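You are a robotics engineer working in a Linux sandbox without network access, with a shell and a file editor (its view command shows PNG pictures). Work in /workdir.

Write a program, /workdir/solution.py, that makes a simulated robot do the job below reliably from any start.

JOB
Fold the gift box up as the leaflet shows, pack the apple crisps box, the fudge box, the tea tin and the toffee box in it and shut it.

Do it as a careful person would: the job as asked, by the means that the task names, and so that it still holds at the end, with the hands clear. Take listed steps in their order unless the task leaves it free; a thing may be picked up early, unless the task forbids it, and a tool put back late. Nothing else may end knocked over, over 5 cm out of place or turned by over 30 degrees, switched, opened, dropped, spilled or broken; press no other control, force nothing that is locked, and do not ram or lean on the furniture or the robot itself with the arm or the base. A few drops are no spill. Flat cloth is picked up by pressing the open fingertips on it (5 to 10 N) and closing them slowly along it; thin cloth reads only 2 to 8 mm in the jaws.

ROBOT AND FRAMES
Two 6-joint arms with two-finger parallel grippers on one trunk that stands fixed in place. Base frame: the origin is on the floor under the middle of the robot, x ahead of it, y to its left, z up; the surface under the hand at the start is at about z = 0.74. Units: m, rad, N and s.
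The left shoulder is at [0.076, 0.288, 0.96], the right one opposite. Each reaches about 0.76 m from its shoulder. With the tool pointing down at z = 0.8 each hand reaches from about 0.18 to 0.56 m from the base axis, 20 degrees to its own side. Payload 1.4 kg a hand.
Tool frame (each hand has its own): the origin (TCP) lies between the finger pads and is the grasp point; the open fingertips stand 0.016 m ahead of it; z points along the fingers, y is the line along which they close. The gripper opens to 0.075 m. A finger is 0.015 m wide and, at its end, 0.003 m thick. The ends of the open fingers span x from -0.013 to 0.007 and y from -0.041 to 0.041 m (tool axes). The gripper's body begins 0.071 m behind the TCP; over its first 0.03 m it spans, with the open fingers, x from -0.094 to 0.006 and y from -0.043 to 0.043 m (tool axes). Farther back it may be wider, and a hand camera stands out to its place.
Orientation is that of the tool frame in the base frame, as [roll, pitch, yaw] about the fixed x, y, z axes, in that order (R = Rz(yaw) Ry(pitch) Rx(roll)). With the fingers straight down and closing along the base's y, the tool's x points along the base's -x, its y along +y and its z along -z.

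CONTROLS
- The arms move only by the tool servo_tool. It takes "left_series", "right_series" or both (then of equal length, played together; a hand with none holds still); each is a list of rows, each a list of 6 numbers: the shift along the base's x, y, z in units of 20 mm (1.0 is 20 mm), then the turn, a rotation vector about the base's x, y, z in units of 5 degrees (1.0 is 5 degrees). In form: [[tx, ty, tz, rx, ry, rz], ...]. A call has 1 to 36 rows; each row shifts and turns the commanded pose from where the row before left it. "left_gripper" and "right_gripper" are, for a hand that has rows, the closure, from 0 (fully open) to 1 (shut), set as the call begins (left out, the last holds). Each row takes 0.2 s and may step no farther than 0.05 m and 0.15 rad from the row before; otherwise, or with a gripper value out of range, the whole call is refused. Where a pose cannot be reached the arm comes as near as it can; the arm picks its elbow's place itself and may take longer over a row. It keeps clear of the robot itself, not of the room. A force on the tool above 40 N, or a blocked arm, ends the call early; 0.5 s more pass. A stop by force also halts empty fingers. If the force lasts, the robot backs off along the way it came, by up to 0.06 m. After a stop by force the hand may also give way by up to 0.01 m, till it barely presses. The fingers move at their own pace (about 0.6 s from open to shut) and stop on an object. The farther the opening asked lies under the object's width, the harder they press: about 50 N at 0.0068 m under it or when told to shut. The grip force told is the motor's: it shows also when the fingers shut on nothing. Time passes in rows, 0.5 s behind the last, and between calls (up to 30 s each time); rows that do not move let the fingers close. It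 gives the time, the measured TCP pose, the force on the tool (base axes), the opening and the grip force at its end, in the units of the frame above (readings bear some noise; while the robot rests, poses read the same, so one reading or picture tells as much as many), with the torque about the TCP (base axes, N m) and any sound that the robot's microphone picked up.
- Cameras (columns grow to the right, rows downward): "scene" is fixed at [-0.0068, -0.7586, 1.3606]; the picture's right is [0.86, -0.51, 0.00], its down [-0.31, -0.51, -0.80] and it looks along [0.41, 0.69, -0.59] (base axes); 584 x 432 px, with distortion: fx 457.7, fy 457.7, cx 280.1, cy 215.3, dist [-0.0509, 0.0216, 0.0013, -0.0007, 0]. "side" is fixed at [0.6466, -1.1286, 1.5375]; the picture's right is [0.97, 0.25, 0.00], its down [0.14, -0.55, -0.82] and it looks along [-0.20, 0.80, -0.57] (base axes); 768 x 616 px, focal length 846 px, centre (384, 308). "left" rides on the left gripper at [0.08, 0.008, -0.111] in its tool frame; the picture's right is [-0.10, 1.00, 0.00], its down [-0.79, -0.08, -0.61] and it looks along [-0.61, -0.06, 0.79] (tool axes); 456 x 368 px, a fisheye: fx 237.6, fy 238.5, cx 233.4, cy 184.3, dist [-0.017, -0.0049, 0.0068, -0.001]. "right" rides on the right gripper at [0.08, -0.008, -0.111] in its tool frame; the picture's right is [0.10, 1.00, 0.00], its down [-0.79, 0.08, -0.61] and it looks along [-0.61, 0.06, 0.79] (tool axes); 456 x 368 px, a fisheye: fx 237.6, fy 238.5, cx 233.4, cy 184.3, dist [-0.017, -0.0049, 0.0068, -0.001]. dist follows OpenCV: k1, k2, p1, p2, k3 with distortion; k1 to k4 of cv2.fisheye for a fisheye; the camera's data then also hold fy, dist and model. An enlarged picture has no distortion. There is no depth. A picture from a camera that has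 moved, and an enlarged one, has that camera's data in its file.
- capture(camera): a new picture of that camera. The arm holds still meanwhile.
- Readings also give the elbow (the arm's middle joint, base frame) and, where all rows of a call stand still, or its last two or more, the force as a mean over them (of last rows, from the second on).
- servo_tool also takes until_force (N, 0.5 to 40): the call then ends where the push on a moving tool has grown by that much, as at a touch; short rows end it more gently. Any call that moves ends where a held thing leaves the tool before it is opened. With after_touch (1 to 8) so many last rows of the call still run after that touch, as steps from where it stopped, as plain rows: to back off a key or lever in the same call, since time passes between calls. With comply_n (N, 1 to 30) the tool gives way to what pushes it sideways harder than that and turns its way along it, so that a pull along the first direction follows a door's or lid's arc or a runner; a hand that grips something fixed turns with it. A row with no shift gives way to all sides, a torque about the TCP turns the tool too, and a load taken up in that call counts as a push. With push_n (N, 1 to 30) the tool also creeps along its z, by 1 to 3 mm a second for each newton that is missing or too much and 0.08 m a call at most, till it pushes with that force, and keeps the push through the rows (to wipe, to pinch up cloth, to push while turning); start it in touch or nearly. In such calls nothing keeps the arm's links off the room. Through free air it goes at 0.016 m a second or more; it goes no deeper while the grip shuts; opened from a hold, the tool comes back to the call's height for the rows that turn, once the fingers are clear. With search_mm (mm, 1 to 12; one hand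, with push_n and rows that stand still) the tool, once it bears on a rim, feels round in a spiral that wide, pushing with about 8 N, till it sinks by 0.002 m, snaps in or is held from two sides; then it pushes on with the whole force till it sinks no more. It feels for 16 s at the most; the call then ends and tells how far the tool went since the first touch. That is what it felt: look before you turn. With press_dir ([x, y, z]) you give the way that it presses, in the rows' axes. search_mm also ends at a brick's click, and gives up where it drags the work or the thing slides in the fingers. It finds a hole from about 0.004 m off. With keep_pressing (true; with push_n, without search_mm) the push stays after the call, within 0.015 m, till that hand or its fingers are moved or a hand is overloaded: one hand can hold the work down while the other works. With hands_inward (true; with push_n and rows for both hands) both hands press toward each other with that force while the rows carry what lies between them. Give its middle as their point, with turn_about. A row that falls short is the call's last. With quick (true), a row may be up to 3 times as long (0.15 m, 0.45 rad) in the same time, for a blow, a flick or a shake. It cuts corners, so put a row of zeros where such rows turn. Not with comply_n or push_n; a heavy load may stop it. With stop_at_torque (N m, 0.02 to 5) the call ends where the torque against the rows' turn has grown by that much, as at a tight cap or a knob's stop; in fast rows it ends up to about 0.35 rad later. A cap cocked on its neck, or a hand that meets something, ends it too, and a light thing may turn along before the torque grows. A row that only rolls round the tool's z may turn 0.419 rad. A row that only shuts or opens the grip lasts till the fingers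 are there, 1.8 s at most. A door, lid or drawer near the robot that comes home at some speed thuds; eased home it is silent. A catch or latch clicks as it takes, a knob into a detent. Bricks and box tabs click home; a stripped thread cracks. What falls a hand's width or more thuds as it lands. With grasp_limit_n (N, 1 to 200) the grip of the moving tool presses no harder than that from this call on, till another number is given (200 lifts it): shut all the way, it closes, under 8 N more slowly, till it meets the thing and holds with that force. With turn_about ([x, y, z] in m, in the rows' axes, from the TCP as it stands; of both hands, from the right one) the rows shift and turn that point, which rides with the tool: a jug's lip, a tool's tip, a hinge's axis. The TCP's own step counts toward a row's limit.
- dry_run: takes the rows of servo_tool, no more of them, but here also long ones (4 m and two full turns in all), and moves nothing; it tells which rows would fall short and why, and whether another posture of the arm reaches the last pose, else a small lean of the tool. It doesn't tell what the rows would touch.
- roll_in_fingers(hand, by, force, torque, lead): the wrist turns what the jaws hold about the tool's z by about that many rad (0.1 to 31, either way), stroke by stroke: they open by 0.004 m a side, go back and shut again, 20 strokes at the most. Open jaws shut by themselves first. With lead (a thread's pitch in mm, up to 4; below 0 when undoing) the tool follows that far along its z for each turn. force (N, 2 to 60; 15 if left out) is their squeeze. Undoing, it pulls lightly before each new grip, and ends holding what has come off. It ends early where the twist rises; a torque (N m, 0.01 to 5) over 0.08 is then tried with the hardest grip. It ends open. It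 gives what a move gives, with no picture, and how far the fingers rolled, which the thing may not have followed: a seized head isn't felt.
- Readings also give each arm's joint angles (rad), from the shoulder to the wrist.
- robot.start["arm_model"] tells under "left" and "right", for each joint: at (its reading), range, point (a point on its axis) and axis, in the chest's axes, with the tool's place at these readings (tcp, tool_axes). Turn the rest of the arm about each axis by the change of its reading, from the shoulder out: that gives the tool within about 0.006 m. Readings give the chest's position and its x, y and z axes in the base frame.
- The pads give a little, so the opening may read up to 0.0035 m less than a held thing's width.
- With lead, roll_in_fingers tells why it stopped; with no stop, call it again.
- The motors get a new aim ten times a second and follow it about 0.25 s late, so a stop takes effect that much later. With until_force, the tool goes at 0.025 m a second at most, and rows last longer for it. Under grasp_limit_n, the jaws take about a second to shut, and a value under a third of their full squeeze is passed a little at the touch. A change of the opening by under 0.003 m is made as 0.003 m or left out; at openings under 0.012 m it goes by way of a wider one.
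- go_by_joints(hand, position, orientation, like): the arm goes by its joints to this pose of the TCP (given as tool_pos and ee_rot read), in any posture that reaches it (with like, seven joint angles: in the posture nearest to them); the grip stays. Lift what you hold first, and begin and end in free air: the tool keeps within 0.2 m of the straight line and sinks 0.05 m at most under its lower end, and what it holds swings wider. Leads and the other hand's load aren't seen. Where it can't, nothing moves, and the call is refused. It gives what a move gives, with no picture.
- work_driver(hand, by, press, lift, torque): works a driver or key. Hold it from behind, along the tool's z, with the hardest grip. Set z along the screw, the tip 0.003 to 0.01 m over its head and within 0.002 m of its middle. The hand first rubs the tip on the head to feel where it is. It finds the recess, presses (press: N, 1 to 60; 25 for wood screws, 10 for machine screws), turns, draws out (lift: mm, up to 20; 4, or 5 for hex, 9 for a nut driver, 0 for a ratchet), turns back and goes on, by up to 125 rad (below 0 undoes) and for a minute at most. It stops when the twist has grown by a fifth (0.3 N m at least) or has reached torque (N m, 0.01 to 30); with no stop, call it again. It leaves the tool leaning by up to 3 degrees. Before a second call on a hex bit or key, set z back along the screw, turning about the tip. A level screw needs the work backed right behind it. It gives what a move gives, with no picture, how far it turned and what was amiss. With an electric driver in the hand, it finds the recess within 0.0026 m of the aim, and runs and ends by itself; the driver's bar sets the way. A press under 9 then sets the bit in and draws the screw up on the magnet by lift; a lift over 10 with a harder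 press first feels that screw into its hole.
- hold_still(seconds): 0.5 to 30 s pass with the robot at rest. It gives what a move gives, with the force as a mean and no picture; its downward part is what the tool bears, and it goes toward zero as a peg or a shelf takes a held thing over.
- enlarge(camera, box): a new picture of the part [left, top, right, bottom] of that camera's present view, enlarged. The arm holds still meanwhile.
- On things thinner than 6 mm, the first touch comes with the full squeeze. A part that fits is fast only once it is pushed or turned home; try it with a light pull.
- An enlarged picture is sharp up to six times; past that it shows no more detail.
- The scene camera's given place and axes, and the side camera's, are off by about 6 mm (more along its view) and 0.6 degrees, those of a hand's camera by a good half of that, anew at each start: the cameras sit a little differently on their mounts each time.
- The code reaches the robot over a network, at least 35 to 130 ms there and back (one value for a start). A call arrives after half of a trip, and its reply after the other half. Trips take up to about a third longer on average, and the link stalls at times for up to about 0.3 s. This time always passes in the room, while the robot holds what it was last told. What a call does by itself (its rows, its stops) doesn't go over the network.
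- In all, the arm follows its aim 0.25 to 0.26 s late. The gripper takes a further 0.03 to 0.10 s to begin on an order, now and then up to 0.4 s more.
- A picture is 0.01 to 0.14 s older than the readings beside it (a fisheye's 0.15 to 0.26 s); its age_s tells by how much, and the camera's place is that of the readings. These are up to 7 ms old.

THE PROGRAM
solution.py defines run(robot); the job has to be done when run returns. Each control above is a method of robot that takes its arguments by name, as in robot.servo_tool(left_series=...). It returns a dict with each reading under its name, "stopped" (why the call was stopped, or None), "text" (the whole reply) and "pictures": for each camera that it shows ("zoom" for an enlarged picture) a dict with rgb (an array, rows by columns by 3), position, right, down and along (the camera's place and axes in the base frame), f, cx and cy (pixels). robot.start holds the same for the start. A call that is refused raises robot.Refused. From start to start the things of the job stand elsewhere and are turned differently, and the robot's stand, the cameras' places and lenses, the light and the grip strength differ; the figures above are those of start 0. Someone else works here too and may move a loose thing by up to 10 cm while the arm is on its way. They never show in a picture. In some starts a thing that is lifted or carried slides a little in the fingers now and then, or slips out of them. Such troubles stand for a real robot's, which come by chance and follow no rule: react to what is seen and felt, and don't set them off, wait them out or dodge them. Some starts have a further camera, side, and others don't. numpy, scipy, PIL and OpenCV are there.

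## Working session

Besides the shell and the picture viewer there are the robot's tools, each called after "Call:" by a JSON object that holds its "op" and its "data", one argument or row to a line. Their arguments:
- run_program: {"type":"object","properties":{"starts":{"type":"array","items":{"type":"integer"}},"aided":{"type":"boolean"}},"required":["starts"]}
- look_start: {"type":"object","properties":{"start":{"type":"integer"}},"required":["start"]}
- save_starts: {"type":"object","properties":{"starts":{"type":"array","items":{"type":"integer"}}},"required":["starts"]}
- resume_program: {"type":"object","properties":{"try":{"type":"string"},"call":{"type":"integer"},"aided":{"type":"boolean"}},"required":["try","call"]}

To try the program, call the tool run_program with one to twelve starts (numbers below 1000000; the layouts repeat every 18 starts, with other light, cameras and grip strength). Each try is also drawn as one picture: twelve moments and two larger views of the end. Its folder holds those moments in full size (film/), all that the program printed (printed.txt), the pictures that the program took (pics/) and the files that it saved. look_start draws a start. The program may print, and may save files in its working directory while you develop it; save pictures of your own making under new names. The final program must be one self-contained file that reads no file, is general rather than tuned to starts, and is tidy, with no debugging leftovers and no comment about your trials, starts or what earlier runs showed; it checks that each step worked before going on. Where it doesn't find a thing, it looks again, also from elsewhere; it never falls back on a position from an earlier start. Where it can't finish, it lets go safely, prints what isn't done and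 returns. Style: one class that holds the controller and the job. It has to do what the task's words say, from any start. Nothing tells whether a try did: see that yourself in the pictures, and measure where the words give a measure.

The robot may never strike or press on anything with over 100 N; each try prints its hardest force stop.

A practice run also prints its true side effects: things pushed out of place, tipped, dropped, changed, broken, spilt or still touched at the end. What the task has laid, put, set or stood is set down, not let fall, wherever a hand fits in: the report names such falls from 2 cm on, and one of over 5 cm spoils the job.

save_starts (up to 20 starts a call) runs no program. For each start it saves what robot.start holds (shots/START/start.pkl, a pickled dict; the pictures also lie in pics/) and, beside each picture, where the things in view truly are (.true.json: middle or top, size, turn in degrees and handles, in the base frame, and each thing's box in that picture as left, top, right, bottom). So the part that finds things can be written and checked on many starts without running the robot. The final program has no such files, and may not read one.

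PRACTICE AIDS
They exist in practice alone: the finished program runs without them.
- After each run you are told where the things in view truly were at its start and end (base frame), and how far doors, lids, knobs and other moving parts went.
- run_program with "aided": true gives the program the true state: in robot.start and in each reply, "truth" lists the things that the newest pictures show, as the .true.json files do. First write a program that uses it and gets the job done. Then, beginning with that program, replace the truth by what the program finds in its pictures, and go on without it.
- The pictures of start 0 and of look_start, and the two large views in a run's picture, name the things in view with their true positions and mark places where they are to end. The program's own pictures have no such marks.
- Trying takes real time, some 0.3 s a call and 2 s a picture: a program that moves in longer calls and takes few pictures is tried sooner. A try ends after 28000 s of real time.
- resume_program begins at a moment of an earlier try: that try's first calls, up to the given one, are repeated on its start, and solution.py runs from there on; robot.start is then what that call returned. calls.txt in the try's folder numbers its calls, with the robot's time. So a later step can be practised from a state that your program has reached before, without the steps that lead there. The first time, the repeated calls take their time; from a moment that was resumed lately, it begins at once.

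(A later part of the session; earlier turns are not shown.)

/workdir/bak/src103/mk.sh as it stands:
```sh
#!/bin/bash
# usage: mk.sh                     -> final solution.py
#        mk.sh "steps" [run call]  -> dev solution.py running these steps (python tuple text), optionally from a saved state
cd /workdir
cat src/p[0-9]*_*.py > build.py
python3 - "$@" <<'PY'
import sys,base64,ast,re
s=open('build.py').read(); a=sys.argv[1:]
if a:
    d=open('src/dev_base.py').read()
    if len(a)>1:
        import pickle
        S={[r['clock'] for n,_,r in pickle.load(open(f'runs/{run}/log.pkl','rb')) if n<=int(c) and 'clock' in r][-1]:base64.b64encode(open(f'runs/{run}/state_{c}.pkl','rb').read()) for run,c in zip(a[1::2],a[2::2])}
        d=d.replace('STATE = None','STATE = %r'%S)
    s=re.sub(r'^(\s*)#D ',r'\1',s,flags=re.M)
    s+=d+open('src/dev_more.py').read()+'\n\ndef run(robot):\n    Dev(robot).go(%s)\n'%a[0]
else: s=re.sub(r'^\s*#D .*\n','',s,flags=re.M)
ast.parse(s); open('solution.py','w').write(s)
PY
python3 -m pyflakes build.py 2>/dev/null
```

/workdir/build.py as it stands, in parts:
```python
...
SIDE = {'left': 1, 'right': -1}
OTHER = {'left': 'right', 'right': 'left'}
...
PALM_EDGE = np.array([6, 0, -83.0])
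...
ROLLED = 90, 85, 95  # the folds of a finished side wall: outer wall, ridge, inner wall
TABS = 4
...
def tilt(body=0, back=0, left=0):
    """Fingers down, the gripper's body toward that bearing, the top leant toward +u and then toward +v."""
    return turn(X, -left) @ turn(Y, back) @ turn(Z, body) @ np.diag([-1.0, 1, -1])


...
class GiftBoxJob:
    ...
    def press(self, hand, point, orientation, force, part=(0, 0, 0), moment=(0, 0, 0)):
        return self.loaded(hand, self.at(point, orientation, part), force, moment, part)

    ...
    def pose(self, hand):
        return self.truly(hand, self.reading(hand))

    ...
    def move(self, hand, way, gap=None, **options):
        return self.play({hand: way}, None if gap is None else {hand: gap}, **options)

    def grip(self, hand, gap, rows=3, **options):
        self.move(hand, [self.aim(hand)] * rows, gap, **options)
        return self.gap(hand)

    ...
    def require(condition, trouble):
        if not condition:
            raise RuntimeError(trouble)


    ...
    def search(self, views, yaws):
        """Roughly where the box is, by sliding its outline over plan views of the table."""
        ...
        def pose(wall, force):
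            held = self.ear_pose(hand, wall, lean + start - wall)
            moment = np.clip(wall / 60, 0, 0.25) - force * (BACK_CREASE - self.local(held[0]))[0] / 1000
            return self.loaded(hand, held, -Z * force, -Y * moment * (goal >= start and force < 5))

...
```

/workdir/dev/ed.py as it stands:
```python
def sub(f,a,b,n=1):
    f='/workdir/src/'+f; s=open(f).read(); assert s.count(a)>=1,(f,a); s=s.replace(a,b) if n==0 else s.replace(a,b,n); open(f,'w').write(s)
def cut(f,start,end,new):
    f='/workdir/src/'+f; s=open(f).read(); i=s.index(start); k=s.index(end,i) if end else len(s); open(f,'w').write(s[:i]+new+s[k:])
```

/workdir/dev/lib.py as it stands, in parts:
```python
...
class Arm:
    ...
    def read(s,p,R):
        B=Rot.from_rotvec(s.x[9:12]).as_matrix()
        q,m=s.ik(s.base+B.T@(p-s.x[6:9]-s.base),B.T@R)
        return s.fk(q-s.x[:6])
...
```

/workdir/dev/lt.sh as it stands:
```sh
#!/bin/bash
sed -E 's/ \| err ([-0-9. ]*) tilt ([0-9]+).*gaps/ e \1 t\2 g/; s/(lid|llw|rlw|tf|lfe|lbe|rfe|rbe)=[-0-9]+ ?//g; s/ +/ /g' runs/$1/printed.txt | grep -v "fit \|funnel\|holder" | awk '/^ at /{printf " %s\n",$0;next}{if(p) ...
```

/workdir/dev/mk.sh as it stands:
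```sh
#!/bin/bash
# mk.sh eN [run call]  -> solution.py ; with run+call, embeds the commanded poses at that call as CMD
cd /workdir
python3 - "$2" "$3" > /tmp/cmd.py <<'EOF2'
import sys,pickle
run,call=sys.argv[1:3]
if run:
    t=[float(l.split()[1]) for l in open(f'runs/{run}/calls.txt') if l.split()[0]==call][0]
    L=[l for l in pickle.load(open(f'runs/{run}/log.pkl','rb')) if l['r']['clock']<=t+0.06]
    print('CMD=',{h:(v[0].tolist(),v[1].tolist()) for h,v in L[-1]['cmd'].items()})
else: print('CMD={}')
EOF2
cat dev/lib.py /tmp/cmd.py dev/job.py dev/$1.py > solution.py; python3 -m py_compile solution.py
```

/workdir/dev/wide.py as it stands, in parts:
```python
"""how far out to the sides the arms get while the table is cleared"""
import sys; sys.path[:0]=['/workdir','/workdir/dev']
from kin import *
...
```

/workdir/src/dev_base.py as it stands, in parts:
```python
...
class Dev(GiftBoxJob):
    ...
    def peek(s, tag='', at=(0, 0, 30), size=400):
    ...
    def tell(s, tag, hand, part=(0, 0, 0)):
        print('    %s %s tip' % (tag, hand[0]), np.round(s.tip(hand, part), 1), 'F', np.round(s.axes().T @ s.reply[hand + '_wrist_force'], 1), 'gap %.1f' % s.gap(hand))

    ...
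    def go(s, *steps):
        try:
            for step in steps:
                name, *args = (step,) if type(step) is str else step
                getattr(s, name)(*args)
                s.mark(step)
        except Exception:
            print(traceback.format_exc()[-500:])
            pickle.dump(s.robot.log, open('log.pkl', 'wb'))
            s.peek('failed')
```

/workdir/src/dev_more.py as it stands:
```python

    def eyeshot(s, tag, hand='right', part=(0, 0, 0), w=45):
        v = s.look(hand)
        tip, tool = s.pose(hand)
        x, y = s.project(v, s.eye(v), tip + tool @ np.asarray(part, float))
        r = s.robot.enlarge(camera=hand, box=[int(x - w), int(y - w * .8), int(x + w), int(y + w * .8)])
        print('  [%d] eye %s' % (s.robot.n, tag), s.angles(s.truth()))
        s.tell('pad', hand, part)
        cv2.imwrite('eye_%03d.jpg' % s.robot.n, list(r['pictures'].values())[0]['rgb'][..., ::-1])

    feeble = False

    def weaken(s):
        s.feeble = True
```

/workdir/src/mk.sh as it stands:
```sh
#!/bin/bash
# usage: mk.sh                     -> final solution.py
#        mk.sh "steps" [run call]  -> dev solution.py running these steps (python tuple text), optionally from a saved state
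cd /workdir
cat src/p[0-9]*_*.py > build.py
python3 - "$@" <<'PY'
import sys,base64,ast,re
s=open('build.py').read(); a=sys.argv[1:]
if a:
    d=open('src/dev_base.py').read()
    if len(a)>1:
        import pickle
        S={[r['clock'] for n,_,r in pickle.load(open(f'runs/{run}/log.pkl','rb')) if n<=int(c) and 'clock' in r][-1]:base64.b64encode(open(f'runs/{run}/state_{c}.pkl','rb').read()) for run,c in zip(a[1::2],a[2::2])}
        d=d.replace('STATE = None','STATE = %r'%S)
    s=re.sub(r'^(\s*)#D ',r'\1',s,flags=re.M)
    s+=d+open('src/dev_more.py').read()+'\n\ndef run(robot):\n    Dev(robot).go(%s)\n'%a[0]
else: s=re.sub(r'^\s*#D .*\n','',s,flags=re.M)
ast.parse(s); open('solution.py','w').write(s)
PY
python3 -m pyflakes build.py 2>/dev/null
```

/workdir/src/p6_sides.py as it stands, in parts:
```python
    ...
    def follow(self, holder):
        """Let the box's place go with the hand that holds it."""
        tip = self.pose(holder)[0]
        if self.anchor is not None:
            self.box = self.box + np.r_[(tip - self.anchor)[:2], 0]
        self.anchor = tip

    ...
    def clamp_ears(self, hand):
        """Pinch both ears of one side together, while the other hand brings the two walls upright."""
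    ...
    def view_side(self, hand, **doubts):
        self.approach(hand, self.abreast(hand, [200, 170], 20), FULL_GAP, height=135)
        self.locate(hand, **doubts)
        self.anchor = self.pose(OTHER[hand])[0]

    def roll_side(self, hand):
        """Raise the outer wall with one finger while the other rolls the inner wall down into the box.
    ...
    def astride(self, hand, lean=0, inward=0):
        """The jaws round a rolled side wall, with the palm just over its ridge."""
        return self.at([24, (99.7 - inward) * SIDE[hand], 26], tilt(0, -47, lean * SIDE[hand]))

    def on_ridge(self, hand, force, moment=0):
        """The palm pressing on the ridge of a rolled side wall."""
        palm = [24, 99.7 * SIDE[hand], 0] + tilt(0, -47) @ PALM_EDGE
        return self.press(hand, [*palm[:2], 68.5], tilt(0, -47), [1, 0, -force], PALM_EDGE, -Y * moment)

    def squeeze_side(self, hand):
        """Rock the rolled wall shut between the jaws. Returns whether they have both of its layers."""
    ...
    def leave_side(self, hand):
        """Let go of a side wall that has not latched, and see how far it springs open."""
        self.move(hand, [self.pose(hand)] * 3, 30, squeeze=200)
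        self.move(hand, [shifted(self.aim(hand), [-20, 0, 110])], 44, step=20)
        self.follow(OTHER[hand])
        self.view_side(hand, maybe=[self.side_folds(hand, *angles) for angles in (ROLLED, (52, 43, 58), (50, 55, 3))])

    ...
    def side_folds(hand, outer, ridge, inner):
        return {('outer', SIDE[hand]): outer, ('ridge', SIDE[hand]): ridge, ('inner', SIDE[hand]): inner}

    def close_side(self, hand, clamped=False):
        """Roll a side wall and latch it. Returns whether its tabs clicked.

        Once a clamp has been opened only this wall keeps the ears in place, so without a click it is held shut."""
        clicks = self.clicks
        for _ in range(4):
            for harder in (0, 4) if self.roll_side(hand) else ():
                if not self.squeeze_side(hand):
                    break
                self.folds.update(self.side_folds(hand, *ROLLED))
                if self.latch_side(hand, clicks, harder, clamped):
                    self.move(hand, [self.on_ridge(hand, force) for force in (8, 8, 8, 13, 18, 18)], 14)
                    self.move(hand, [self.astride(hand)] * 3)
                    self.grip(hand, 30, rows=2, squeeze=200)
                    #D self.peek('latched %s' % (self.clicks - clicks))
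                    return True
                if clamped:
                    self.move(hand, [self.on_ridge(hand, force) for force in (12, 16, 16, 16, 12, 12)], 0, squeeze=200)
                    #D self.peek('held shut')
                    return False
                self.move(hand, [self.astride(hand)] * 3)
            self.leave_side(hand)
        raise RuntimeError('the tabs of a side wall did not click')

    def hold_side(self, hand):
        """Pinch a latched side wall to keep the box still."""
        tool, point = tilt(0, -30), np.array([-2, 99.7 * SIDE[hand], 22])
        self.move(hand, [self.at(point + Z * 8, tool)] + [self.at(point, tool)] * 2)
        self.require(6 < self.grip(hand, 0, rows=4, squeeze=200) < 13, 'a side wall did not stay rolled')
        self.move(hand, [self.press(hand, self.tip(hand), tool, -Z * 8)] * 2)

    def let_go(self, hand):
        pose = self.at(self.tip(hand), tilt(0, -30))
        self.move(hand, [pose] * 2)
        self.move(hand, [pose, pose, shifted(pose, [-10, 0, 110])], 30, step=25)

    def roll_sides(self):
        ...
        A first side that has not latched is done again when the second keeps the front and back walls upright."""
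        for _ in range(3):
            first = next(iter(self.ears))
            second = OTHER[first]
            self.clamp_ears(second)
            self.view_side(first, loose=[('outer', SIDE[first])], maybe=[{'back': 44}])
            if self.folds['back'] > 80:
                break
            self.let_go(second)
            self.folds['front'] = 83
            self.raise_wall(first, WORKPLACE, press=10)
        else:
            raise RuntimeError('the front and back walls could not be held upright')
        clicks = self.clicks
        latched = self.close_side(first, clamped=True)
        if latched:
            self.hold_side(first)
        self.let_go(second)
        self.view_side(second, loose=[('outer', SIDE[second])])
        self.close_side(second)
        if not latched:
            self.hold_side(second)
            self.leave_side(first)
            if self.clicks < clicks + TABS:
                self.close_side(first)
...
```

```bash
cd /workdir; python3 - <<'EOF'
import sys; sys.path[:0]=['/workdir/dev']
from ed import *
sub('p6_sides.py','''    def close_side(self, hand, clamped=False):''','''    def close_side(self, hand, clamped=False, rolled=False):''')
sub('p6_sides.py','''            for harder in (0, 4) if self.roll_side(hand) else ():
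''','''            for harder in (0, 4) if rolled or self.roll_side(hand) else ():
''')
sub('p6_sides.py','''            self.leave_side(hand)
        raise''','''            self.leave_side(hand)
            rolled = False
        raise''')
sub('p6_sides.py','''        self.let_go(second)
        self.view_side(second, loose=[('outer', SIDE[second])])
        self.close_side(second)
        if not latched:
            self.hold_side(second)
            self.leave_side(first)
            if self.clicks < clicks + TABS:
                self.close_side(first)
''','''        seen = self.box, self.pose(first)[0]
        self.let_go(second)
        self.view_side(second, loose=[('outer', SIDE[second])])
        self.close_side(second)
        if not latched:
            self.hold_side(second)
            self.box, self.anchor = seen
            self.follow(first)
            self.anchor = self.pose(second)[0]
            self.move(first, [self.astride(first)] * 3, 13)
            if self.clicks < clicks + TABS:
                self.close_side(first, rolled=True)
''')
EOF
bash src/mk.sh "'weaken','roll_sides'" 101_start10 414 101_start8 387
```

```text
(no output)
```

Call:
{"op": "resume_program", "data": {
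  "try": "101_start10",
  "call": 414,
  "aided": true
}}

```text
start 10: the program ran to its end; ended at 1086 s after 266 calls; force stops 0; side effects: none; picture: runs/107_start10/film.png
truly, at the start (base frame, m): gift box middle [0.45, -0.113, 0.741], turned -89.0 degrees; apple crisps box middle [0.632, 0.336, 0.755], turned 84.0 degrees; gift box inside top [0.454, -0.113, 0.743], turned -89.0 degrees; fudge box middle [0.504, 0.205, 0.753], turned -9.0 degrees; tea tin middle [0.453, -0.414, 0.756], turned 147.0 degrees; toffee box middle [0.737, -0.493, 0.752], turned -46.0 degrees; gift box right inner wall middle [0.453, -0.317, 0.741], turned to 0.0 degrees (shut 90.0, open 0.0); gift box right wall top middle [0.452, -0.283, 0.741], turned to 0.0 degrees (shut 90.0, open 0.0); gift box right front ear middle [0.36, -0.242, 0.741], turned to -0.0 degrees (shut 90.0, open 0.0); gift box right outer wall middle [0.452, -0.248, 0.741], turned to 0.0 degrees (shut 90.0, open 0.0); gift box left inner wall middle [0.447, 0.091, 0.741], turned to 0.0 degrees (shut 90.0, open 0.0)
truly, at the end (base frame, m): gift box middle [0.411, 0.0, 0.741], turned -92.0 degrees; apple crisps box middle [0.496, 0.468, 0.755], turned -54.0 degrees; gift box inside top [0.415, 0.0, 0.743], turned -92.0 degrees; fudge box middle [0.39, 0.436, 0.753], turned 126.0 degrees; tea tin middle [0.393, -0.444, 0.756], turned -126.0 degrees; toffee box middle [0.493, -0.479, 0.752], turned 56.0 degrees; gift box left lid wing middle [0.479, 0.114, 0.865], turned to -1.3 degrees (shut 90.0, open 0.0); gift box right wall top middle [0.408, -0.1, 0.805], turned to 82.5 degrees (shut 90.0, open 0.0); gift box left wall top middle [0.414, 0.101, 0.805], turned to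 80.8 degrees (shut 90.0, open 0.0); gift box right lid wing middle [0.472, -0.117, 0.865], turned to -1.3 degrees (shut 90.0, open 0.0); gift box right front ear middle [0.375, -0.099, 0.771], turned to 89.6 degrees (shut 90.0, open 0.0); gift box right inner wall middle [0.408, -0.096, 0.774], turned to 96.8 degrees (shut 90.0, open 0.0); gift box right outer wall middle [0.408, -0.103, 0.773], turned to 89.6 degrees (shut 90.0, open 0.0); gift box left inner wall middle [0.414, 0.097, 0.775], turned to 98.5 degrees (shut 90.0, open 0.0); gift box left outer wall middle [0.415, 0.104, 0.773], turned to 89.6 degrees (shut 90.0, open 0.0); gift box left front ear middle [0.381, 0.102, 0.771], turned to 89.6 degrees (shut 90.0, open 0.0)
truly, parts that move: gift box right inner wall turns from 90 (shut) to 0 (open) degrees: 0 at the start, 0 to 110.6 on the way, 96.8 at the end; gift box right wall top turns from 90 (shut) to 0 (open) degrees: 0 at the start, 0 to 89.6 on the way, 82.5 at the end; gift box right front ear turns from 90 (shut) to 0 (open) degrees: -0 at the start, -0 to 92.6 on the way, 89.6 at the end; gift box right outer wall turns from 90 (shut) to 0 (open) degrees: 0 at the start, 0 to 90.4 on the way, 89.6 at the end; gift box left inner wall turns from 90 (shut) to 0 (open) degrees: 0 at the start, 0 to 111.6 on the way, 98.5 at the end; gift box left back ear turns from 90 (shut) to 0 (open) degrees: 90.5 at the start, 89.3 to 91.2 on the way, 89.5 at the end; gift box left outer wall turns from 90 (shut) to 0 (open) degrees: 41.7 at the start, 41.7 to 90.5 on the way, 89.6 at the end; gift box left wall top turns from 90 (shut) to 0 (open) degrees: 41.3 at the start, 36.1 to 80.8 on the way, 80.8 at the end
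lbe=90 lfe=90 liw=108 low=90 lwt=70 rbe=90 rfe=90 riw=97 row=90 rwt=83 | err -0 -2 -1.1 tilt 0 gaps 13.5 8.7
    at l tip [-40.8  99.5  68.5] F [-0.  -0.8 15.4] gap 13.5
  [649] pressed 18: lbe=90 lfe=90 liw=110 low=90 lwt=69 rbe=90 rfe=90 riw=97 row=90 rwt=83 | err -0 -2 -1.1 tilt 0 gaps 9.9 8.7
    at l tip [-40.7 100.2  68.8] F [-1.2  3.1 16.5] gap 9.9
  [651] pressed 22: lbe=90 lfe=90 liw=110 low=90 lwt=69 rbe=90 rfe=90 riw=97 row=90 rwt=83 | err -0 -2 -1.1 tilt 0 gaps 9.9 8.7
    at l tip [-40.4 100.6  68.7] F [-0.2  1.7 18.6] gap 9.9
  [653] pressed 20: lbe=90 lfe=90 liw=109 low=90 lwt=70 rbe=90 rfe=90 riw=97 row=90 rwt=83 | err -0 -2 -1.1 tilt 0 gaps 12.6 8.7
    at l tip [-41.   99.7  68.4] F [ 1.  -0.4 15.9] gap 12.6
  [656] squeezed: lbe=90 lfe=90 liw=110 low=90 lwt=70 rbe=90 rfe=90 riw=97 row=90 rwt=83 | err -2 2 -0.1 tilt 0 gaps 8.7 8.7
    at l tip [ 19.8 102.   23.9] F [-1.4  0.9  0.2] gap 8.7
  [659] eased: lbe=90 lfe=90 liw=110 low=90 lwt=69 rbe=90 rfe=90 riw=97 row=90 rwt=83 | err -1 1 -1.1 tilt 0 gaps 10.2 8.7
    at l tip [-41.3 101.6  69. ] F [-1.5  0.1 14.2] gap 10.2
  [661] pressed 14: lbe=90 lfe=90 liw=110 low=90 lwt=69 rbe=90 rfe=90 riw=97 row=90 rwt=83 | err -1 1 -1.1 tilt 0 gaps 10.2 8.7
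    at l tip [-41.3 101.8  68.9] F [-1.6  1.5 16.3] gap 10.2
  [663] pressed 19: lbe=90 lfe=90 liw=110 low=90 lwt=69 rbe=90 rfe=90 riw=97 row=90 rwt=83 | err -1 1 -1.1 tilt 0 gaps 10.2 8.7
    at l tip [-41.7 101.9  68.6] F [-1.1  0.6 19.7] gap 10.2
  [665] pressed 22: lbe=90 lfe=90 liw=110 low=90 lwt=69 rbe=90 rfe=90 riw=97 row=90 rwt=83 | err -1 1 -1.1 tilt 0 gaps 10.2 8.7
    at l tip [-41.8 102.   68.4] F [-2.   2.4 22.8] gap 10.2
  [667] pressed 18: lbe=90 lfe=90 liw=109 low=90 lwt=70 rbe=90 rfe=90 riw=97 row=90 rwt=83 | err -1 1 -1.1 tilt 0 gaps 13.2 8.7
    at l tip [-42.2 101.6  67.8] F [-1.2 -1.2 20.6] gap 13.2
  [669] pressed 18: lbe=90 lfe=90 liw=109 low=90 lwt=71 rbe=90 rfe=90 riw=97 row=90 rwt=83 | err -1 1 -1.1 tilt 0 gaps 9.0 8.7
    at l tip [-41.6 102.6  68. ] F [-2.4  0.1 19. ] gap 9.0
  [671] pressed 22: lbe=90 lfe=90 liw=101 low=90 lwt=80 rbe=90 rfe=90 riw=97 row=90 rwt=83 | err -1 1 -1.1 tilt 0 gaps 9.0 8.7
    at l tip [-41.5 102.1  67.3] F [-1.5  1.6 21.1] gap 9.0
  [675] latched 2: lbe=90 lfe=90 liw=98 low=90 lwt=81 rbe=90 rfe=90 riw=97 row=90 rwt=84 | err -1 1 -1.1 tilt 0 gaps 30.0 8.7
  [680] tray: lfe=90 liw=98 low=90 lwt=81 rfe=90 riw=97 row=90 rwt=82 | err 3 2 -3.1 tilt 0 gaps 30.0 29.7
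== roll_sides  call 680  t=1086
```

```bash
cd /workdir; bash dev/lt.sh 107_start10 | sed -n '18,200p' | sed -E 's/(row|riw|rwt|low)=[-0-9]+ //g; s/ e [-0-9. ]+ t0//' | cut -c1-125
```

```text
 [495] squeezed: liw=111 lwt=69 g 8.4 8.7  at r tip [ 22.7 -97.7 29.5] F [-0.6 -1.1 -0.1] gap 8.7
 [498] eased: liw=111 lwt=69 g 8.4 8.7  at r tip [-41.3 -98.9 70.1] F [-1.4 0.2 9. ] gap 8.7
 [500] pressed 14: liw=111 lwt=69 g 8.4 8.7  at r tip [-41.3 -99. 69.8] F [-2.2 -0.3 12.2] gap 8.7
 [502] pressed 19: liw=111 lwt=69 g 8.4 8.7  at r tip [-41.5 -99.2 68.9] F [-0.9 0.8 16.5] gap 8.7
 [504] pressed 22: liw=111 lwt=69 g 8.4 9.0  at r tip [-41.8 -98.8 68.5] F [-3.2 -1.4 17.6] gap 9.0
 [506] pressed 18: liw=111 lwt=69 g 8.4 12.9  at r tip [-41.9 -97.3 68.6] F [-2.4 0.8 17. ] gap 12.9
 [508] pressed 18: liw=111 lwt=69 g 8.4 9.0  at r tip [-41.7 -98.8 68.9] F [-2. -0.5 16. ] gap 9.0
 [510] pressed 22: liw=111 lwt=69 g 8.4 9.0  at r tip [-41.8 -98.9 68.5] F [-2.7 -0.7 19.2] gap 9.0
 [512] pressed 20: liw=111 lwt=69 g 8.4 12.9  at r tip [-42.7 -97.4 68.2] F [-1.8 1. 17.9] gap 12.9
 [515] squeezed: liw=112 lwt=68 g 8.4 8.7  at r tip [ 19.7 -101.3 25.5] F [-1.2 -0.6 1.8] gap 8.7
 [518] eased: liw=112 lwt=68 g 8.4 12.3  at r tip [-41.8 -99.7 69.2] F [-0.1 -0.6 15.3] gap 12.3
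 [520] pressed 14: liw=112 lwt=68 g 8.4 12.3  at r tip [ -41.8 -100.1 69. ] F [-0.9 -1.5 18.3] gap 12.3
 [522] pressed 19: liw=112 lwt=68 g 8.4 11.7  at r tip [ -42.1 -100. 68.3] F [-2.7 -0.9 21.5] gap 11.7
 [524] pressed 22: liw=112 lwt=68 g 8.4 11.7  at r tip [ -42.3 -100. 68. ] F [-2.3 -2.2 25.3] gap 11.7
 [526] pressed 18: liw=112 lwt=68 g 8.4 11.4  at r tip [ -43.1 -100.1 67.8] F [-2.2 -1.2 22.1] gap 11.4
 [528] pressed 18: liw=112 lwt=68 g 8.4 11.1  at r tip [ -42.3 -100.1 68.4] F [-0.2 -1.9 22.5] gap 11.1
 [530] pressed 22: liw=112 lwt=68 g 8.4 11.1  at r tip [ -42.2 -100.6 68.1] F [-1.3 -2.2 25. ] gap 11.1
 [532] pressed 20: liw=112 lwt=68 g 8.4 14.1  at r tip [-42.6 -99.9 67.5] F [-3.6 0.4 22. ] gap 14.1
 [546] outer up: liw=112 lwt=69 g 8.4 42.3
 !! call 548 servo_tool stopped in row 3 (right hand): the held thing left the tool; the commanded pose is now the measured o
 [552] rolled: liw=112 lwt=68 g 8.4 31.5
 [555] squeezed: liw=112 lwt=68 g 8.4 8.7  at r tip [ 21.6 -99. 25.9] F [ 0.4 -1. 0. ] gap 8.7
 [558] eased: liw=112 lwt=68 g 8.4 8.7  at r tip [-42.8 -99.4 69.4] F [-3.9 -2.2 13.1] gap 8.7
 [560] pressed 14: liw=112 lwt=68 g 8.4 8.7  at r tip [-42.8 -99.8 69.1] F [-2.3 -1.4 16.4] gap 8.7
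 [562] pressed 19: liw=112 lwt=68 g 8.4 8.7  at r tip [-43. -99.7 68.5] F [-4.4 -2.2 19.6] gap 8.7
 [564] pressed 22: liw=112 lwt=68 g 8.4 8.7  at r tip [-43.1 -99.8 68.2] F [-4.4 -0.9 23.6] gap 8.7
 [566] pressed 18: liw=112 lwt=68 g 8.4 12.6  at r tip [-43.5 -97.9 67.6] F [-1.7 0.7 16.9] gap 12.6
 [570] latched 2: liw=111 lwt=69 g 8.4 29.7
 [576] squeezed: liw=111 lwt=69 e -2 6 0.3 t1 g 8.7 8.7  at l tip [ 18.6 105.8 21.1] F [-0.8 2.1 0.4] gap 8.7
 [579] eased: liw=107 lwt=69 g 12.6 8.7  at l tip [-42.7 103.3 69.3] F [-3.8 2.8 13.2] gap 12.6
 [581] pressed 14: liw=107 lwt=69 g 12.3 8.7  at l tip [-42.4 103.6 69.3] F [-1.9 1.7 16.1] gap 12.3
 [583] pressed 19: liw=107 lwt=69 g 12.3 8.7  at l tip [-42.7 103.7 68.9] F [-1.9 2.8 20.8] gap 12.3
 [585] pressed 22: liw=108 lwt=69 g 12.3 8.7  at l tip [-42.8 104.2 68.6] F [-3.5 3.6 22.9] gap 12.3
 [587] pressed 18: liw=108 lwt=69 g 12.0 8.7  at l tip [-43.1 104.1 68.6] F [-1.9 2.7 19.2] gap 12.0
 [589] pressed 18: liw=108 lwt=69 g 12.0 8.7  at l tip [-42.5 104.5 68.7] F [-3.5 2.4 19.8] gap 12.0
 [591] pressed 22: liw=108 lwt=69 g 12.0 8.7  at l tip [-42.6 104.6 68.5] F [-4.1 3.5 22.4] gap 12.0
 [593] pressed 20: liw=108 lwt=69 g 12.0 8.7  at l tip [-43.3 103.8 68.4] F [-4.7 3.2 21.2] gap 12.0
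 [596] squeezed: liw=111 lwt=69 e -3 7 0.3 t1 g 8.7 8.7  at l tip [ 18.6 107.1 21.1] F [-0.2 2.9 0.6] gap 8.7
 [599] eased: liw=108 lwt=69 g 12.3 8.7  at l tip [-43.9 104.2 69. ] F [-2.1 2.7 16. ] gap 12.3
 [601] pressed 14: liw=108 lwt=69 g 12.3 8.7  at l tip [-43.9 104.5 68.8] F [-3.1 3.3 18.5] gap 12.3
 [603] pressed 19: liw=108 lwt=69 g 12.0 8.7  at l tip [-43.7 105.1 68.4] F [-3.8 2.9 23.8] gap 12.0
 [605] pressed 22: liw=108 lwt=69 g 12.0 8.7  at l tip [-43.9 105. 68.2] F [-3.7 4.5 25.3] gap 12.0
 [607] pressed 18: liw=108 lwt=69 g 12.0 8.7  at l tip [-44.7 104.6 67.9] F [-2.8 4.2 22.7] gap 12.0
 [609] pressed 18: liw=108 lwt=69 g 11.4 8.7  at l tip [-44.1 104.9 68.2] F [-5.1 6.1 24.4] gap 11.4
 [611] pressed 22: liw=108 lwt=69 g 11.4 8.7  at l tip [-43.7 105.2 68.1] F [-4.4 5.6 28.5] gap 11.4
 [613] pressed 20: liw=107 lwt=70 g 14.4 8.7  at l tip [-44.6 105. 67.6] F [-3.1 2.4 26.2] gap 14.4
 realign left [-3. 0. -5.] True
 [628] outer up: liw=108 lwt=69 g 42.0 8.7
 [633] rolled: liw=93 lwt=63 g 28.8 8.7
 [636] squeezed: liw=110 lwt=70 g 8.7 8.7  at l tip [22.6 99.4 26.5] F [-1.4 2.2 1.5] gap 8.7
 [639] eased: liw=107 lwt=69 g 12.0 8.7  at l tip [-40.3 99. 69.5] F [-1.1 1.4 9.6] gap 12.0
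 [641] pressed 14: liw=108 lwt=69 g 11.7 8.7  at l tip [-40. 99.4 69.2] F [-0.9 0.3 13.2] gap 11.7
 [643] pressed 19: liw=108 lwt=69 g 11.4 8.7  at l tip [-40.4 99.2 68.8] F [-2.4 1.4 16.6] gap 11.4
 [645] pressed 22: liw=109 lwt=69 g 10.5 8.7  at l tip [-40.3 100.2 68.6] F [-0.4 0.3 20.4] gap 10.5
 [647] pressed 18: liw=108 lwt=70 g 13.5 8.7  at l tip [-40.8 99.5 68.5] F [-0. -0.8 15.4] gap 13.5
 [649] pressed 18: liw=110 lwt=69 g 9.9 8.7  at l tip [-40.7 100.2 68.8] F [-1.2 3.1 16.5] gap 9.9
 [651] pressed 22: liw=110 lwt=69 g 9.9 8.7  at l tip [-40.4 100.6 68.7] F [-0.2 1.7 18.6] gap 9.9
 [653] pressed 20: liw=109 lwt=70 g 12.6 8.7  at l tip [-41. 99.7 68.4] F [ 1. -0.4 15.9] gap 12.6
 [656] squeezed: liw=110 lwt=70 g 8.7 8.7  at l tip [ 19.8 102. 23.9] F [-1.4 0.9 0.2] gap 8.7
 [659] eased: liw=110 lwt=69 g 10.2 8.7  at l tip [-41.3 101.6 69. ] F [-1.5 0.1 14.2] gap 10.2
 [661] pressed 14: liw=110 lwt=69 g 10.2 8.7  at l tip [-41.3 101.8 68.9] F [-1.6 1.5 16.3] gap 10.2
 [663] pressed 19: liw=110 lwt=69 g 10.2 8.7  at l tip [-41.7 101.9 68.6] F [-1.1 0.6 19.7] gap 10.2
 [665] pressed 22: liw=110 lwt=69 g 10.2 8.7  at l tip [-41.8 102. 68.4] F [-2. 2.4 22.8] gap 10.2
 [667] pressed 18: liw=109 lwt=70 g 13.2 8.7  at l tip [-42.2 101.6 67.8] F [-1.2 -1.2 20.6] gap 13.2
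 [669] pressed 18: liw=109 lwt=71 g 9.0 8.7  at l tip [-41.6 102.6 68. ] F [-2.4 0.1 19. ] gap 9.0
 [671] pressed 22: liw=101 lwt=80 g 9.0 8.7  at l tip [-41.5 102.1 67.3] F [-1.5 1.6 21.1] gap 9.0
 [675] latched 2: liw=98 lwt=81 g 30.0 8.7
 [680] tray: liw=98 lwt=81 g 30.0 29.7
== roll_sides call 680 t=1086
```

```bash
cd /workdir; cat > dev/lj.py <<'EOF'
"""latch histories: inner/ridge angle, gap and force of the working side"""
import sys,re
for run in sys.argv[1:]:
    L=open(f'/workdir/runs/{run}/printed.txt').read().split('\n'); out=''
    for l,n in zip(L,L[1:]):
        m=re.match(r'\s*\[\d+\] (squeezed|eased|pressed|swept|loose|latched|held)',l)
        if not m: continue
        a=re.match(r'\s*at (l|r) tip .*F \[\s*\S+\s+\S+\s+([-0-9.]+)\s*\] gap ([0-9.]+)',n)
        if not a: out+=' '+m[1].upper(); continue
        g=lambda k:(re.search(a[1]+k+r'=(\d+)',l) or [0,'?'])[1]
        out+=('\n  '+a[1]+' ' if m[1]=='squeezed' else ' ')+{'eased':'E','swept':'W','loose':'O'}.get(m[1],'')+'%s/%s:%.1f:%.0f'%(g('iw'),g('wt'),float(a[3]),float(a[2]))
    print(run,out)
EOF
python3 dev/lj.py 101_start{0,1,4,5,7,8,9,10,14,17} 105_start10 107_start10 | cut -c1-190
```

```text
101_start0 
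  l 110/70:9.2:0 E109/71:8.8:11 109/71:8.8:15 108/72:8.8:17 105/75:8.8:20 99/80:12.8:16 LATCHED
  r 110/70:8.8:2 E110/70:8.8:10 108/72:8.8:13 104/76:8.8:16 100/80:8.8:19 LATCHED
101_start1 
  l 111/70:8.8:2 E110/70:9.0:12 109/71:9.0:14 106/75:9.0:19 102/78:9.1:20 98/81:13.0:16 LATCHED
  r 110/70:9.1:2 E102/78:9.2:8 99/81:9.2:11 LATCHED
101_start4 
  l 111/69:8.7:1 E106/75:9.2:11 103/77:9.5:13 100/81:9.5:17 LATCHED
  r 107/69:10.9:3 E96/84:9.2:9 LATCHED
101_start5 
  l 111/69:9.3:6 E108/73:9.3:14 104/76:9.3:15 100/81:9.6:19 LATCHED
  r 110/69:9.6:4 E96/84:9.3:9 LATCHED
101_start7 
  l 119/61:8.6:0 E114/66:8.9:10 114/66:8.9:12 114/66:8.9:17 114/66:8.9:21 108/69:13.2:15 110/70:9.5:15 110/70:9.5:18 109/70:13.2:15
  l 111/69:8.9:0 E110/69:10.0:17 110/70:9.2:17 106/74:9.2:22 101/80:9.5:23 97/83:13.2:18 LATCHED
  r ?/100:4.1:4 LATCHED
  r 10/92:4.6:8 LATCHED
  r ?/104:3.2:2 LATCHED
  r ?/105:3.0:4 LATCHED
101_start8 
  l 111/69:8.8:1 E114/66:8.8:11 114/66:8.8:15 114/66:8.8:17 114/66:8.8:22 108/70:12.6:15 109/69:10.5:15 109/69:10.5:20 108/70:13.6:19
  l 111/69:8.8:3 E110/69:10.1:17 110/69:10.1:18 110/69:10.1:25 110/69:9.8:26 109/70:12.9:22 109/71:9.1:21 105/75:9.1:24 96/85:12.9:21 LATCHED
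  r 110/69:9.5:5 E104/77:8.8:9 103/77:8.8:12 103/78:8.8:16 102/78:8.8:17 90/90:12.6:14 LATCHED
101_start9 
  l 111/69:8.8:-0 E111/69:8.8:13 111/70:8.8:14 110/70:8.8:18 110/70:8.8:20 108/68:12.8:16 109/71:9.2:17 105/75:9.2:18 99/80:13.2:17 LATCHED
  r 111/70:10.3:0 E110/69:9.9:13 110/69:9.9:17 99/81:9.2:19 LATCHED
101_start10 
  l 111/69:8.7:1 E111/69:9.0:9 111/69:9.0:13 111/69:9.0:16 111/69:9.0:18 107/70:13.2:13 110/69:9.9:15 110/70:9.0:16 107/70:13.2:16
  l 110/70:8.7:0 E108/69:12.3:14 108/69:11.4:18 108/69:11.4:20 109/69:11.1:24 108/70:14.1:20 109/69:10.8:20 109/69:10.8:24 108/70:13.8:21 LATCHED
  l 110/70:8.7:3 E109/71:9.0:10 109/71:9.0:10 107/73:9.0:14 104/76:9.3:14 99/80:13.2:12 LATCHED
  r 110/70:9.0:6 E110/70:9.6:11 109/71:9.0:12 105/75:9.0:16 100/80:9.0:20 LATCHED
101_start14 
  l 111/69:8.8:0 E112/68:9.5:14 109/72:9.5:16 101/79:9.5:19 97/84:9.5:20 LATCHED
  r 109/71:8.8:2 E101/79:9.5:10 100/80:9.5:13 LATCHED
101_start17 
  l 110/69:9.5:1 E113/67:9.2:10 112/68:9.2:13 109/71:9.2:17 104/76:9.3:18 99/80:13.2:16 LATCHED
  r 110/70:8.9:1 E110/69:9.9:14 110/69:9.7:18 110/69:9.7:21 97/83:9.3:20 LATCHED
105_start10 
  l 111/69:9.0:-1 E111/69:9.0:10 111/69:9.0:11 110/70:9.0:12 110/70:9.0:13 109/70:13.2:14 111/69:9.0:13 110/70:9.0:16 109/70:12.9:16
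  l 111/69:8.7:-1 E111/69:9.0:8 111/69:9.0:13 110/70:9.0:17 110/70:9.0:19 109/70:12.9:16 110/70:9.0:16 109/71:9.0:19 99/80:12.9:17 LATCHED
107_start10 
  l 111/69:9.0:-0 E111/69:9.3:7 111/69:9.3:8 111/69:9.3:9 111/69:9.3:8 107/69:13.5:8 111/69:9.0:10 111/69:9.0:9 107/69:13.2:8 HELD
  r 110/70:8.7:-0 E110/70:8.7:9 110/70:8.7:12 110/70:8.7:16 109/71:9.0:18 109/70:12.9:17 110/70:9.0:16 109/71:9.0:19 109/70:12.9:18
  r 111/69:8.7:2 E106/69:12.3:15 107/69:12.3:18 107/69:11.7:22 108/69:11.7:25 108/69:11.4:22 108/69:11.1:22 108/69:11.1:25 107/70:14.1:22
  r 110/70:8.7:0 E109/71:8.7:13 109/71:8.7:16 109/72:8.7:20 108/72:8.7:24 99/80:12.6:17 LATCHED
  l 111/69:8.7:0 E107/69:12.6:13 107/69:12.3:16 107/69:12.3:21 108/69:12.3:23 108/69:12.0:19 108/69:12.0:20 108/69:12.0:22 108/69:12.0:21
  l 111/69:8.7:1 E108/69:12.3:16 108/69:12.3:18 108/69:12.0:24 108/69:12.0:25 108/69:12.0:23 108/69:11.4:24 108/69:11.4:28 107/70:14.4:26
  l 110/70:8.7:2 E107/69:12.0:10 108/69:11.7:13 108/69:11.4:17 109/69:10.5:20 108/70:13.5:15 110/69:9.9:16 110/69:9.9:19 109/70:12.6:16
  l 110/70:8.7:0 E110/69:10.2:14 110/69:10.2:16 110/69:10.2:20 110/69:10.2:23 109/70:13.2:21 109/71:9.0:19 101/80:9.0:21 LATCHED
```

```bash
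cd /workdir; ls runs/105_start10/*.pkl; grep "==" runs/105_start10/printed.txt; python3 - <<'EOF'
import sys; sys.path[:0]=['/workdir/dev']
from ed import *
sub('p6_sides.py','''    def on_ridge(self, hand, force, moment=0):
        """The palm pressing on the ridge of a rolled side wall."""
        palm = [24, 99.7 * SIDE[hand], 0] + tilt(0, -47) @ PALM_EDGE
        return self.press(hand, [*palm[:2], 68.5], tilt(0, -47), [1, 0, -force], PALM_EDGE, -Y * moment)
''','''    def on_ridge(self, hand, force, lever=0, roll=0):
        """The palm pressing on a rolled side wall, with moments that lever it down and swing the fingertips outward."""
        palm = [24, 99.7 * SIDE[hand], 0] + tilt(0, -47) @ PALM_EDGE
        return self.press(hand, [*palm[:2], 68.5], tilt(0, -47), [1, 0, -force], PALM_EDGE,
                          X * roll * SIDE[hand] - Y * lever)
''')
open('src/dev_more.py','a').write('''
    def x_open(s, hand, clamped):
        clicks = s.clicks
        s.squeeze_side(hand)
        s.move(hand, [s.astride(hand)] * 2 + [s.on_ridge(hand, force) for force in (2, 5, 9)], 13)
        s.peek('loose'); s.tell('at', hand, PALM_EDGE)
        for turn_ in range(2):
            for force, roll in ((12, 0), (14, .15), (16, .3), (18, .45), (20, .6), (22, .75), (22, .3)):
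                if s.clicks == clicks:
                    s.move(hand, [s.on_ridge(hand, force, 0.2, roll)] * 3)
                    s.peek('pressed %.2f' % roll); s.tell('at', hand, PALM_EDGE); s.tell('tip', hand)
            if s.clicks == clicks and clamped and not turn_:
                s.move(OTHER[hand], [s.pose(OTHER[hand])] * 2)
                s.grip(OTHER[hand], 13)
        s.require(s.clicks > clicks, 'no click')
        s.move(hand, [s.on_ridge(hand, force) for force in (8, 8, 8, 13, 18, 18)], 14)
        s.move(hand, [s.astride(hand)] * 3)
        s.grip(hand, 30, rows=2, squeeze=200)
        s.peek('latched')

    def x_both(s):
        first = next(iter(s.ears)); second = OTHER[first]
        s.clamp_ears(second)
        s.view_side(first, loose=[('outer', SIDE[first])], maybe=[{'back': 44}])
        print('ROLL', s.roll_side(first))
        s.x_open(first, True)
        s.folds.update(s.side_folds(first, *ROLLED))
        s.hold_side(first)
        s.let_go(second)
        s.view_side(second, loose=[('outer', SIDE[second])])
        print('ROLL', s.roll_side(second))
        s.x_open(second, False)
''')
EOF
bash src/mk.sh "'x_both'," 101_start10 414 101_start8 387
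```

```text
runs/105_start10/log.pkl
runs/105_start10/state_414.pkl
runs/105_start10/state_450.pkl
runs/105_start10/state_502.pkl
runs/105_start10/views_417.pkl
runs/105_start10/views_436.pkl
== x_roll  call 450  t=822
== x_latch  call 502  t=880
```

Call:
{"op": "resume_program", "data": {
  "try": "101_start10",
  "call": 414,
  "aided": true
}}

```text
start 10: the program ran to its end; ended at 856 s after 73 calls; force stops 0; side effects: gift box left side is still touched; gift box left inner is still touched; gift box left roll is still touched; picture: runs/108_start10/film.png
truly, at the start (base frame, m): gift box middle [0.45, -0.113, 0.741], turned -89.0 degrees; apple crisps box middle [0.632, 0.336, 0.755], turned 84.0 degrees; gift box inside top [0.454, -0.113, 0.743], turned -89.0 degrees; fudge box middle [0.504, 0.205, 0.753], turned -9.0 degrees; tea tin middle [0.453, -0.414, 0.756], turned 147.0 degrees; toffee box middle [0.737, -0.493, 0.752], turned -46.0 degrees; gift box right inner wall middle [0.453, -0.317, 0.741], turned to 0.0 degrees (shut 90.0, open 0.0); gift box right wall top middle [0.452, -0.283, 0.741], turned to 0.0 degrees (shut 90.0, open 0.0); gift box right front ear middle [0.36, -0.242, 0.741], turned to -0.0 degrees (shut 90.0, open 0.0); gift box right outer wall middle [0.452, -0.248, 0.741], turned to 0.0 degrees (shut 90.0, open 0.0); gift box left inner wall middle [0.447, 0.091, 0.741], turned to 0.0 degrees (shut 90.0, open 0.0)
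truly, at the end (base frame, m): gift box middle [0.41, -0.005, 0.741], turned -92.0 degrees; apple crisps box middle [0.496, 0.468, 0.755], turned -54.0 degrees; gift box inside top [0.414, -0.005, 0.743], turned -92.0 degrees; fudge box middle [0.39, 0.436, 0.753], turned 126.0 degrees; tea tin middle [0.393, -0.444, 0.756], turned -126.0 degrees; toffee box middle [0.493, -0.479, 0.752], turned 56.0 degrees; gift box left outer wall middle [0.413, 0.099, 0.773], turned to 89.7 degrees (shut 90.0, open 0.0); gift box left inner wall middle [0.413, 0.09, 0.776], turned to 106.8 degrees (shut 90.0, open 0.0); gift box right outer wall middle [0.407, -0.132, 0.763], turned to 41.7 degrees (shut 90.0, open 0.0); gift box right front ear middle [0.374, -0.104, 0.771], turned to 88.7 degrees (shut 90.0, open 0.0); gift box left back ear middle [0.451, 0.094, 0.775], turned to 89.8 degrees (shut 90.0, open 0.0); gift box left wall top middle [0.413, 0.095, 0.806], turned to 69.8 degrees (shut 90.0, open 0.0); gift box left front ear middle [0.38, 0.096, 0.771], turned to 89.6 degrees (shut 90.0, open 0.0); gift box right back ear middle [0.446, -0.106, 0.775], turned to 88.8 degrees (shut 90.0, open 0.0); gift box right wall top middle [0.406, -0.156, 0.787], turned to 38.2 degrees (shut 90.0, open 0.0); gift box right inner wall middle [0.406, -0.162, 0.821], turned to 0.2 degrees (shut 90.0, open 0.0)
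truly, parts that move: gift box right inner wall turns from 90 (shut) to 0 (open) degrees: 0 at the start, 0 to 0.2 on the way, 0.2 at the end; gift box right wall top turns from 90 (shut) to 0 (open) degrees: 0 at the start, 0 to 38.3 on the way, 38.2 at the end; gift box right front ear turns from 90 (shut) to 0 (open) degrees: -0 at the start, -0 to 91.3 on the way, 88.7 at the end; gift box right outer wall turns from 90 (shut) to 0 (open) degrees: 0 at the start, 0 to 42.2 on the way, 41.7 at the end; gift box left inner wall turns from 90 (shut) to 0 (open) degrees: 0 at the start, 0 to 110.6 on the way, 106.8 at the end; gift box left back ear turns from 90 (shut) to 0 (open) degrees: 90.5 at the start, 89.4 to 90.5 on the way, 89.8 at the end; gift box left outer wall turns from 90 (shut) to 0 (open) degrees: 41.7 at the start, 41.7 to 90 on the way, 89.7 at the end; gift box left wall top turns from 90 (shut) to 0 (open) degrees: 41.3 at the start, 41.3 to 81.5 on the way, 69.8 at the end
] gap 13.8
    tip l tip [ 20.1 103.2  14. ] F [ 1.4 -0.2 20.6] gap 13.8
  !! call 472 servo_tool stopped in row 6 (left hand): the held thing left the tool; the commanded pose is now the measured one []
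  [474] pressed 0.00: lbe=90 lfe=90 liw=107 low=90 lwt=70 rbe=89 rfe=89 row=42 rwt=38 | err 2 0 -2.5 tilt 0 gaps 12.9 13.2
    at l tip [-41.2 100.2  69.1] F [-3.5 -0.1 14.5] gap 12.9
    tip l tip [ 23.4 101.   16.7] F [-3.5 -0.1 14.5] gap 12.9
  [476] pressed 0.15: lbe=90 lfe=90 liw=107 low=90 lwt=70 rbe=89 rfe=89 row=42 rwt=38 | err 2 0 -2.5 tilt 0 gaps 13.2 13.2
    at l tip [-41.4 100.6  68.9] F [-3.   0.9 15. ] gap 13.2
    tip l tip [ 23.2 101.6  16.5] F [-3.   0.9 15. ] gap 13.2
  [478] pressed 0.30: lbe=90 lfe=90 liw=107 low=90 lwt=70 rbe=89 rfe=89 row=42 rwt=38 | err 2 0 -2.5 tilt 0 gaps 13.2 13.2
    at l tip [-41.7 100.7  68.6] F [-1.6  0.5 15.1] gap 13.2
    tip l tip [ 22.8 102.1  16. ] F [-1.6  0.5 15.1] gap 13.2
  [480] pressed 0.45: lbe=90 lfe=90 liw=107 low=90 lwt=70 rbe=89 rfe=89 row=42 rwt=38 | err 2 0 -2.5 tilt 0 gaps 12.9 13.2
    at l tip [-41.9 101.7  68.2] F [-0.1 -2.  17.7] gap 12.9
    tip l tip [ 22.6 103.   15.7] F [-0.1 -2.  17.7] gap 12.9
  [482] pressed 0.60: lbe=90 lfe=90 liw=107 low=90 lwt=70 rbe=89 rfe=89 row=42 rwt=38 | err 2 0 -2.5 tilt 0 gaps 13.2 13.2
    at l tip [-42.8 101.9  67.4] F [-0.6 -1.6 19.4] gap 13.2
    tip l tip [ 21.6 103.5  14.9] F [-0.6 -1.6 19.4] gap 13.2
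  [484] pressed 0.75: lbe=90 lfe=90 liw=107 low=90 lwt=70 rbe=89 rfe=89 row=42 rwt=38 | err 2 0 -2.5 tilt 0 gaps 13.5 13.2
    at l tip [-43.5 102.8  66.8] F [-2.   0.1 21.5] gap 13.5
    tip l tip [ 20.4 104.9  13.5] F [-2.   0.1 21.5] gap 13.5
  [486] pressed 0.30: lbe=90 lfe=90 liw=107 low=90 lwt=70 rbe=89 rfe=89 row=42 rwt=38 | err 2 0 -2.5 tilt 0 gaps 13.2 13.2
    at l tip [-43.7 102.3  66.9] F [-2.6 -0.4 22.4] gap 13.2
    tip l tip [ 20.5 103.7  14. ] F [-2.6 -0.4 22.4] gap 13.2
Traceback (most recent call last):
  File "solution.py", line 1757, in go
    getattr(s, name)(*args)
    ~~~~~~~~~~~~~~~~^^^^^^^
  File "solution.py", line 1803, in x_both
    s.x_open(first, True)
    ~~~~~~~~^^^^^^^^^^^^^
  File "solution.py", line 1792, in x_open
    s.require(s.clicks > clicks, 'no click')
    ~~~~~~~~~^^^^^^^^^^^^^^^^^^^^^^^^^^^^^^^
  File "solution.py", line 401, in require
    raise RuntimeError(trouble)
RuntimeError: no click

  [487] failed: lbe=90 lfe=90 liw=107 low=90 lwt=70 rbe=89 rfe=89 row=42 rwt=38 | err 2 0 -2.5 tilt 0 gaps 13.2 13.2
```

```bash
cd /workdir; python3 - <<'EOF'
import sys; sys.path[:0]=['/workdir/dev']
from ed import *
sub('p6_sides.py','''    def on_ridge(self, hand, force, lever=0, roll=0):
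        """The palm pressing on a rolled side wall, with moments that lever it down and swing the fingertips outward."""
        palm = [24, 99.7 * SIDE[hand], 0] + tilt(0, -47) @ PALM_EDGE
        return self.press(hand, [*palm[:2], 68.5], tilt(0, -47), [1, 0, -force], PALM_EDGE,
                          X * roll * SIDE[hand] - Y * lever)
''','''    def on_ridge(self, hand, force, moment=0):
        """The palm pressing on the ridge of a rolled side wall."""
        palm = [24, 99.7 * SIDE[hand], 0] + tilt(0, -47) @ PALM_EDGE
        return self.press(hand, [*palm[:2], 68.5], tilt(0, -47), [1, 0, -force], PALM_EDGE, -Y * moment)
''')
s=open('src/dev_more.py').read()
a=s.index("        s.move(hand, [s.astride(hand)] * 2 + [s.on_ridge(hand, force) for force in (2, 5, 9)], 13)")
b=s.index("        s.require(s.clicks > clicks, 'no click')")
s=s[:a]+'''        shut = s.gap(hand)
        def show(tag): s.peek(tag); s.tell('at', hand, PALM_EDGE)
        for turn_ in range(2):
            for offset in 0, -0.6, 0.6, -1.2:
                if s.clicks == clicks:
                    s.move(hand, [s.astride(hand)] * 3, 14, squeeze=200)
                    s.move(hand, [s.astride(hand)] * 3, shut + offset)
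                    show('squeezed %.1f' % offset)
                    s.move(hand, [s.on_ridge(hand, force) for force in (1, 3, 6, 10, 14, 14)])
                    show('eased')
                for force, moment, gap in (18, .3, None), (22, .8, None), (18, .2, 13):
                    if s.clicks == clicks:
                        s.move(hand, [s.on_ridge(hand, force, moment)] * 3, gap)
                        show('pressed')
            if s.clicks == clicks and clamped and not turn_:
                s.move(OTHER[hand], [s.pose(OTHER[hand])] * 2)
                s.grip(OTHER[hand], 13)
'''+s[b:]
s=s.replace("        s.move(hand, [s.on_ridge(hand, force) for force in (8, 8, 8, 13, 18, 18)], 14)\n","        s.move(hand, [s.on_ridge(hand, force) for force in (8, 8, 8, 13, 18, 18)], 14)\n        if clamped: s.move(OTHER[hand], [s.pose(OTHER[hand])] * 2); s.grip(OTHER[hand], 13)\n")
# keep the tool reply short
s=s.replace("        s.x_open(second, False)\n","        s.x_open(second, False)\n")
open('src/dev_more.py','w').write(s)
s=open('src/dev_base.py').read()
if 'QUIET' not in s:
    s=s.replace("            s.peek('failed')\n","            s.peek('failed')\n        print('\\n' * 2500)  # QUIET: keeps the tail of the reply empty\n")
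    open('src/dev_base.py','w').write(s)
EOF
bash src/mk.sh "'x_both'," 101_start10 414 101_start8 387
```

```text
(no output)
```

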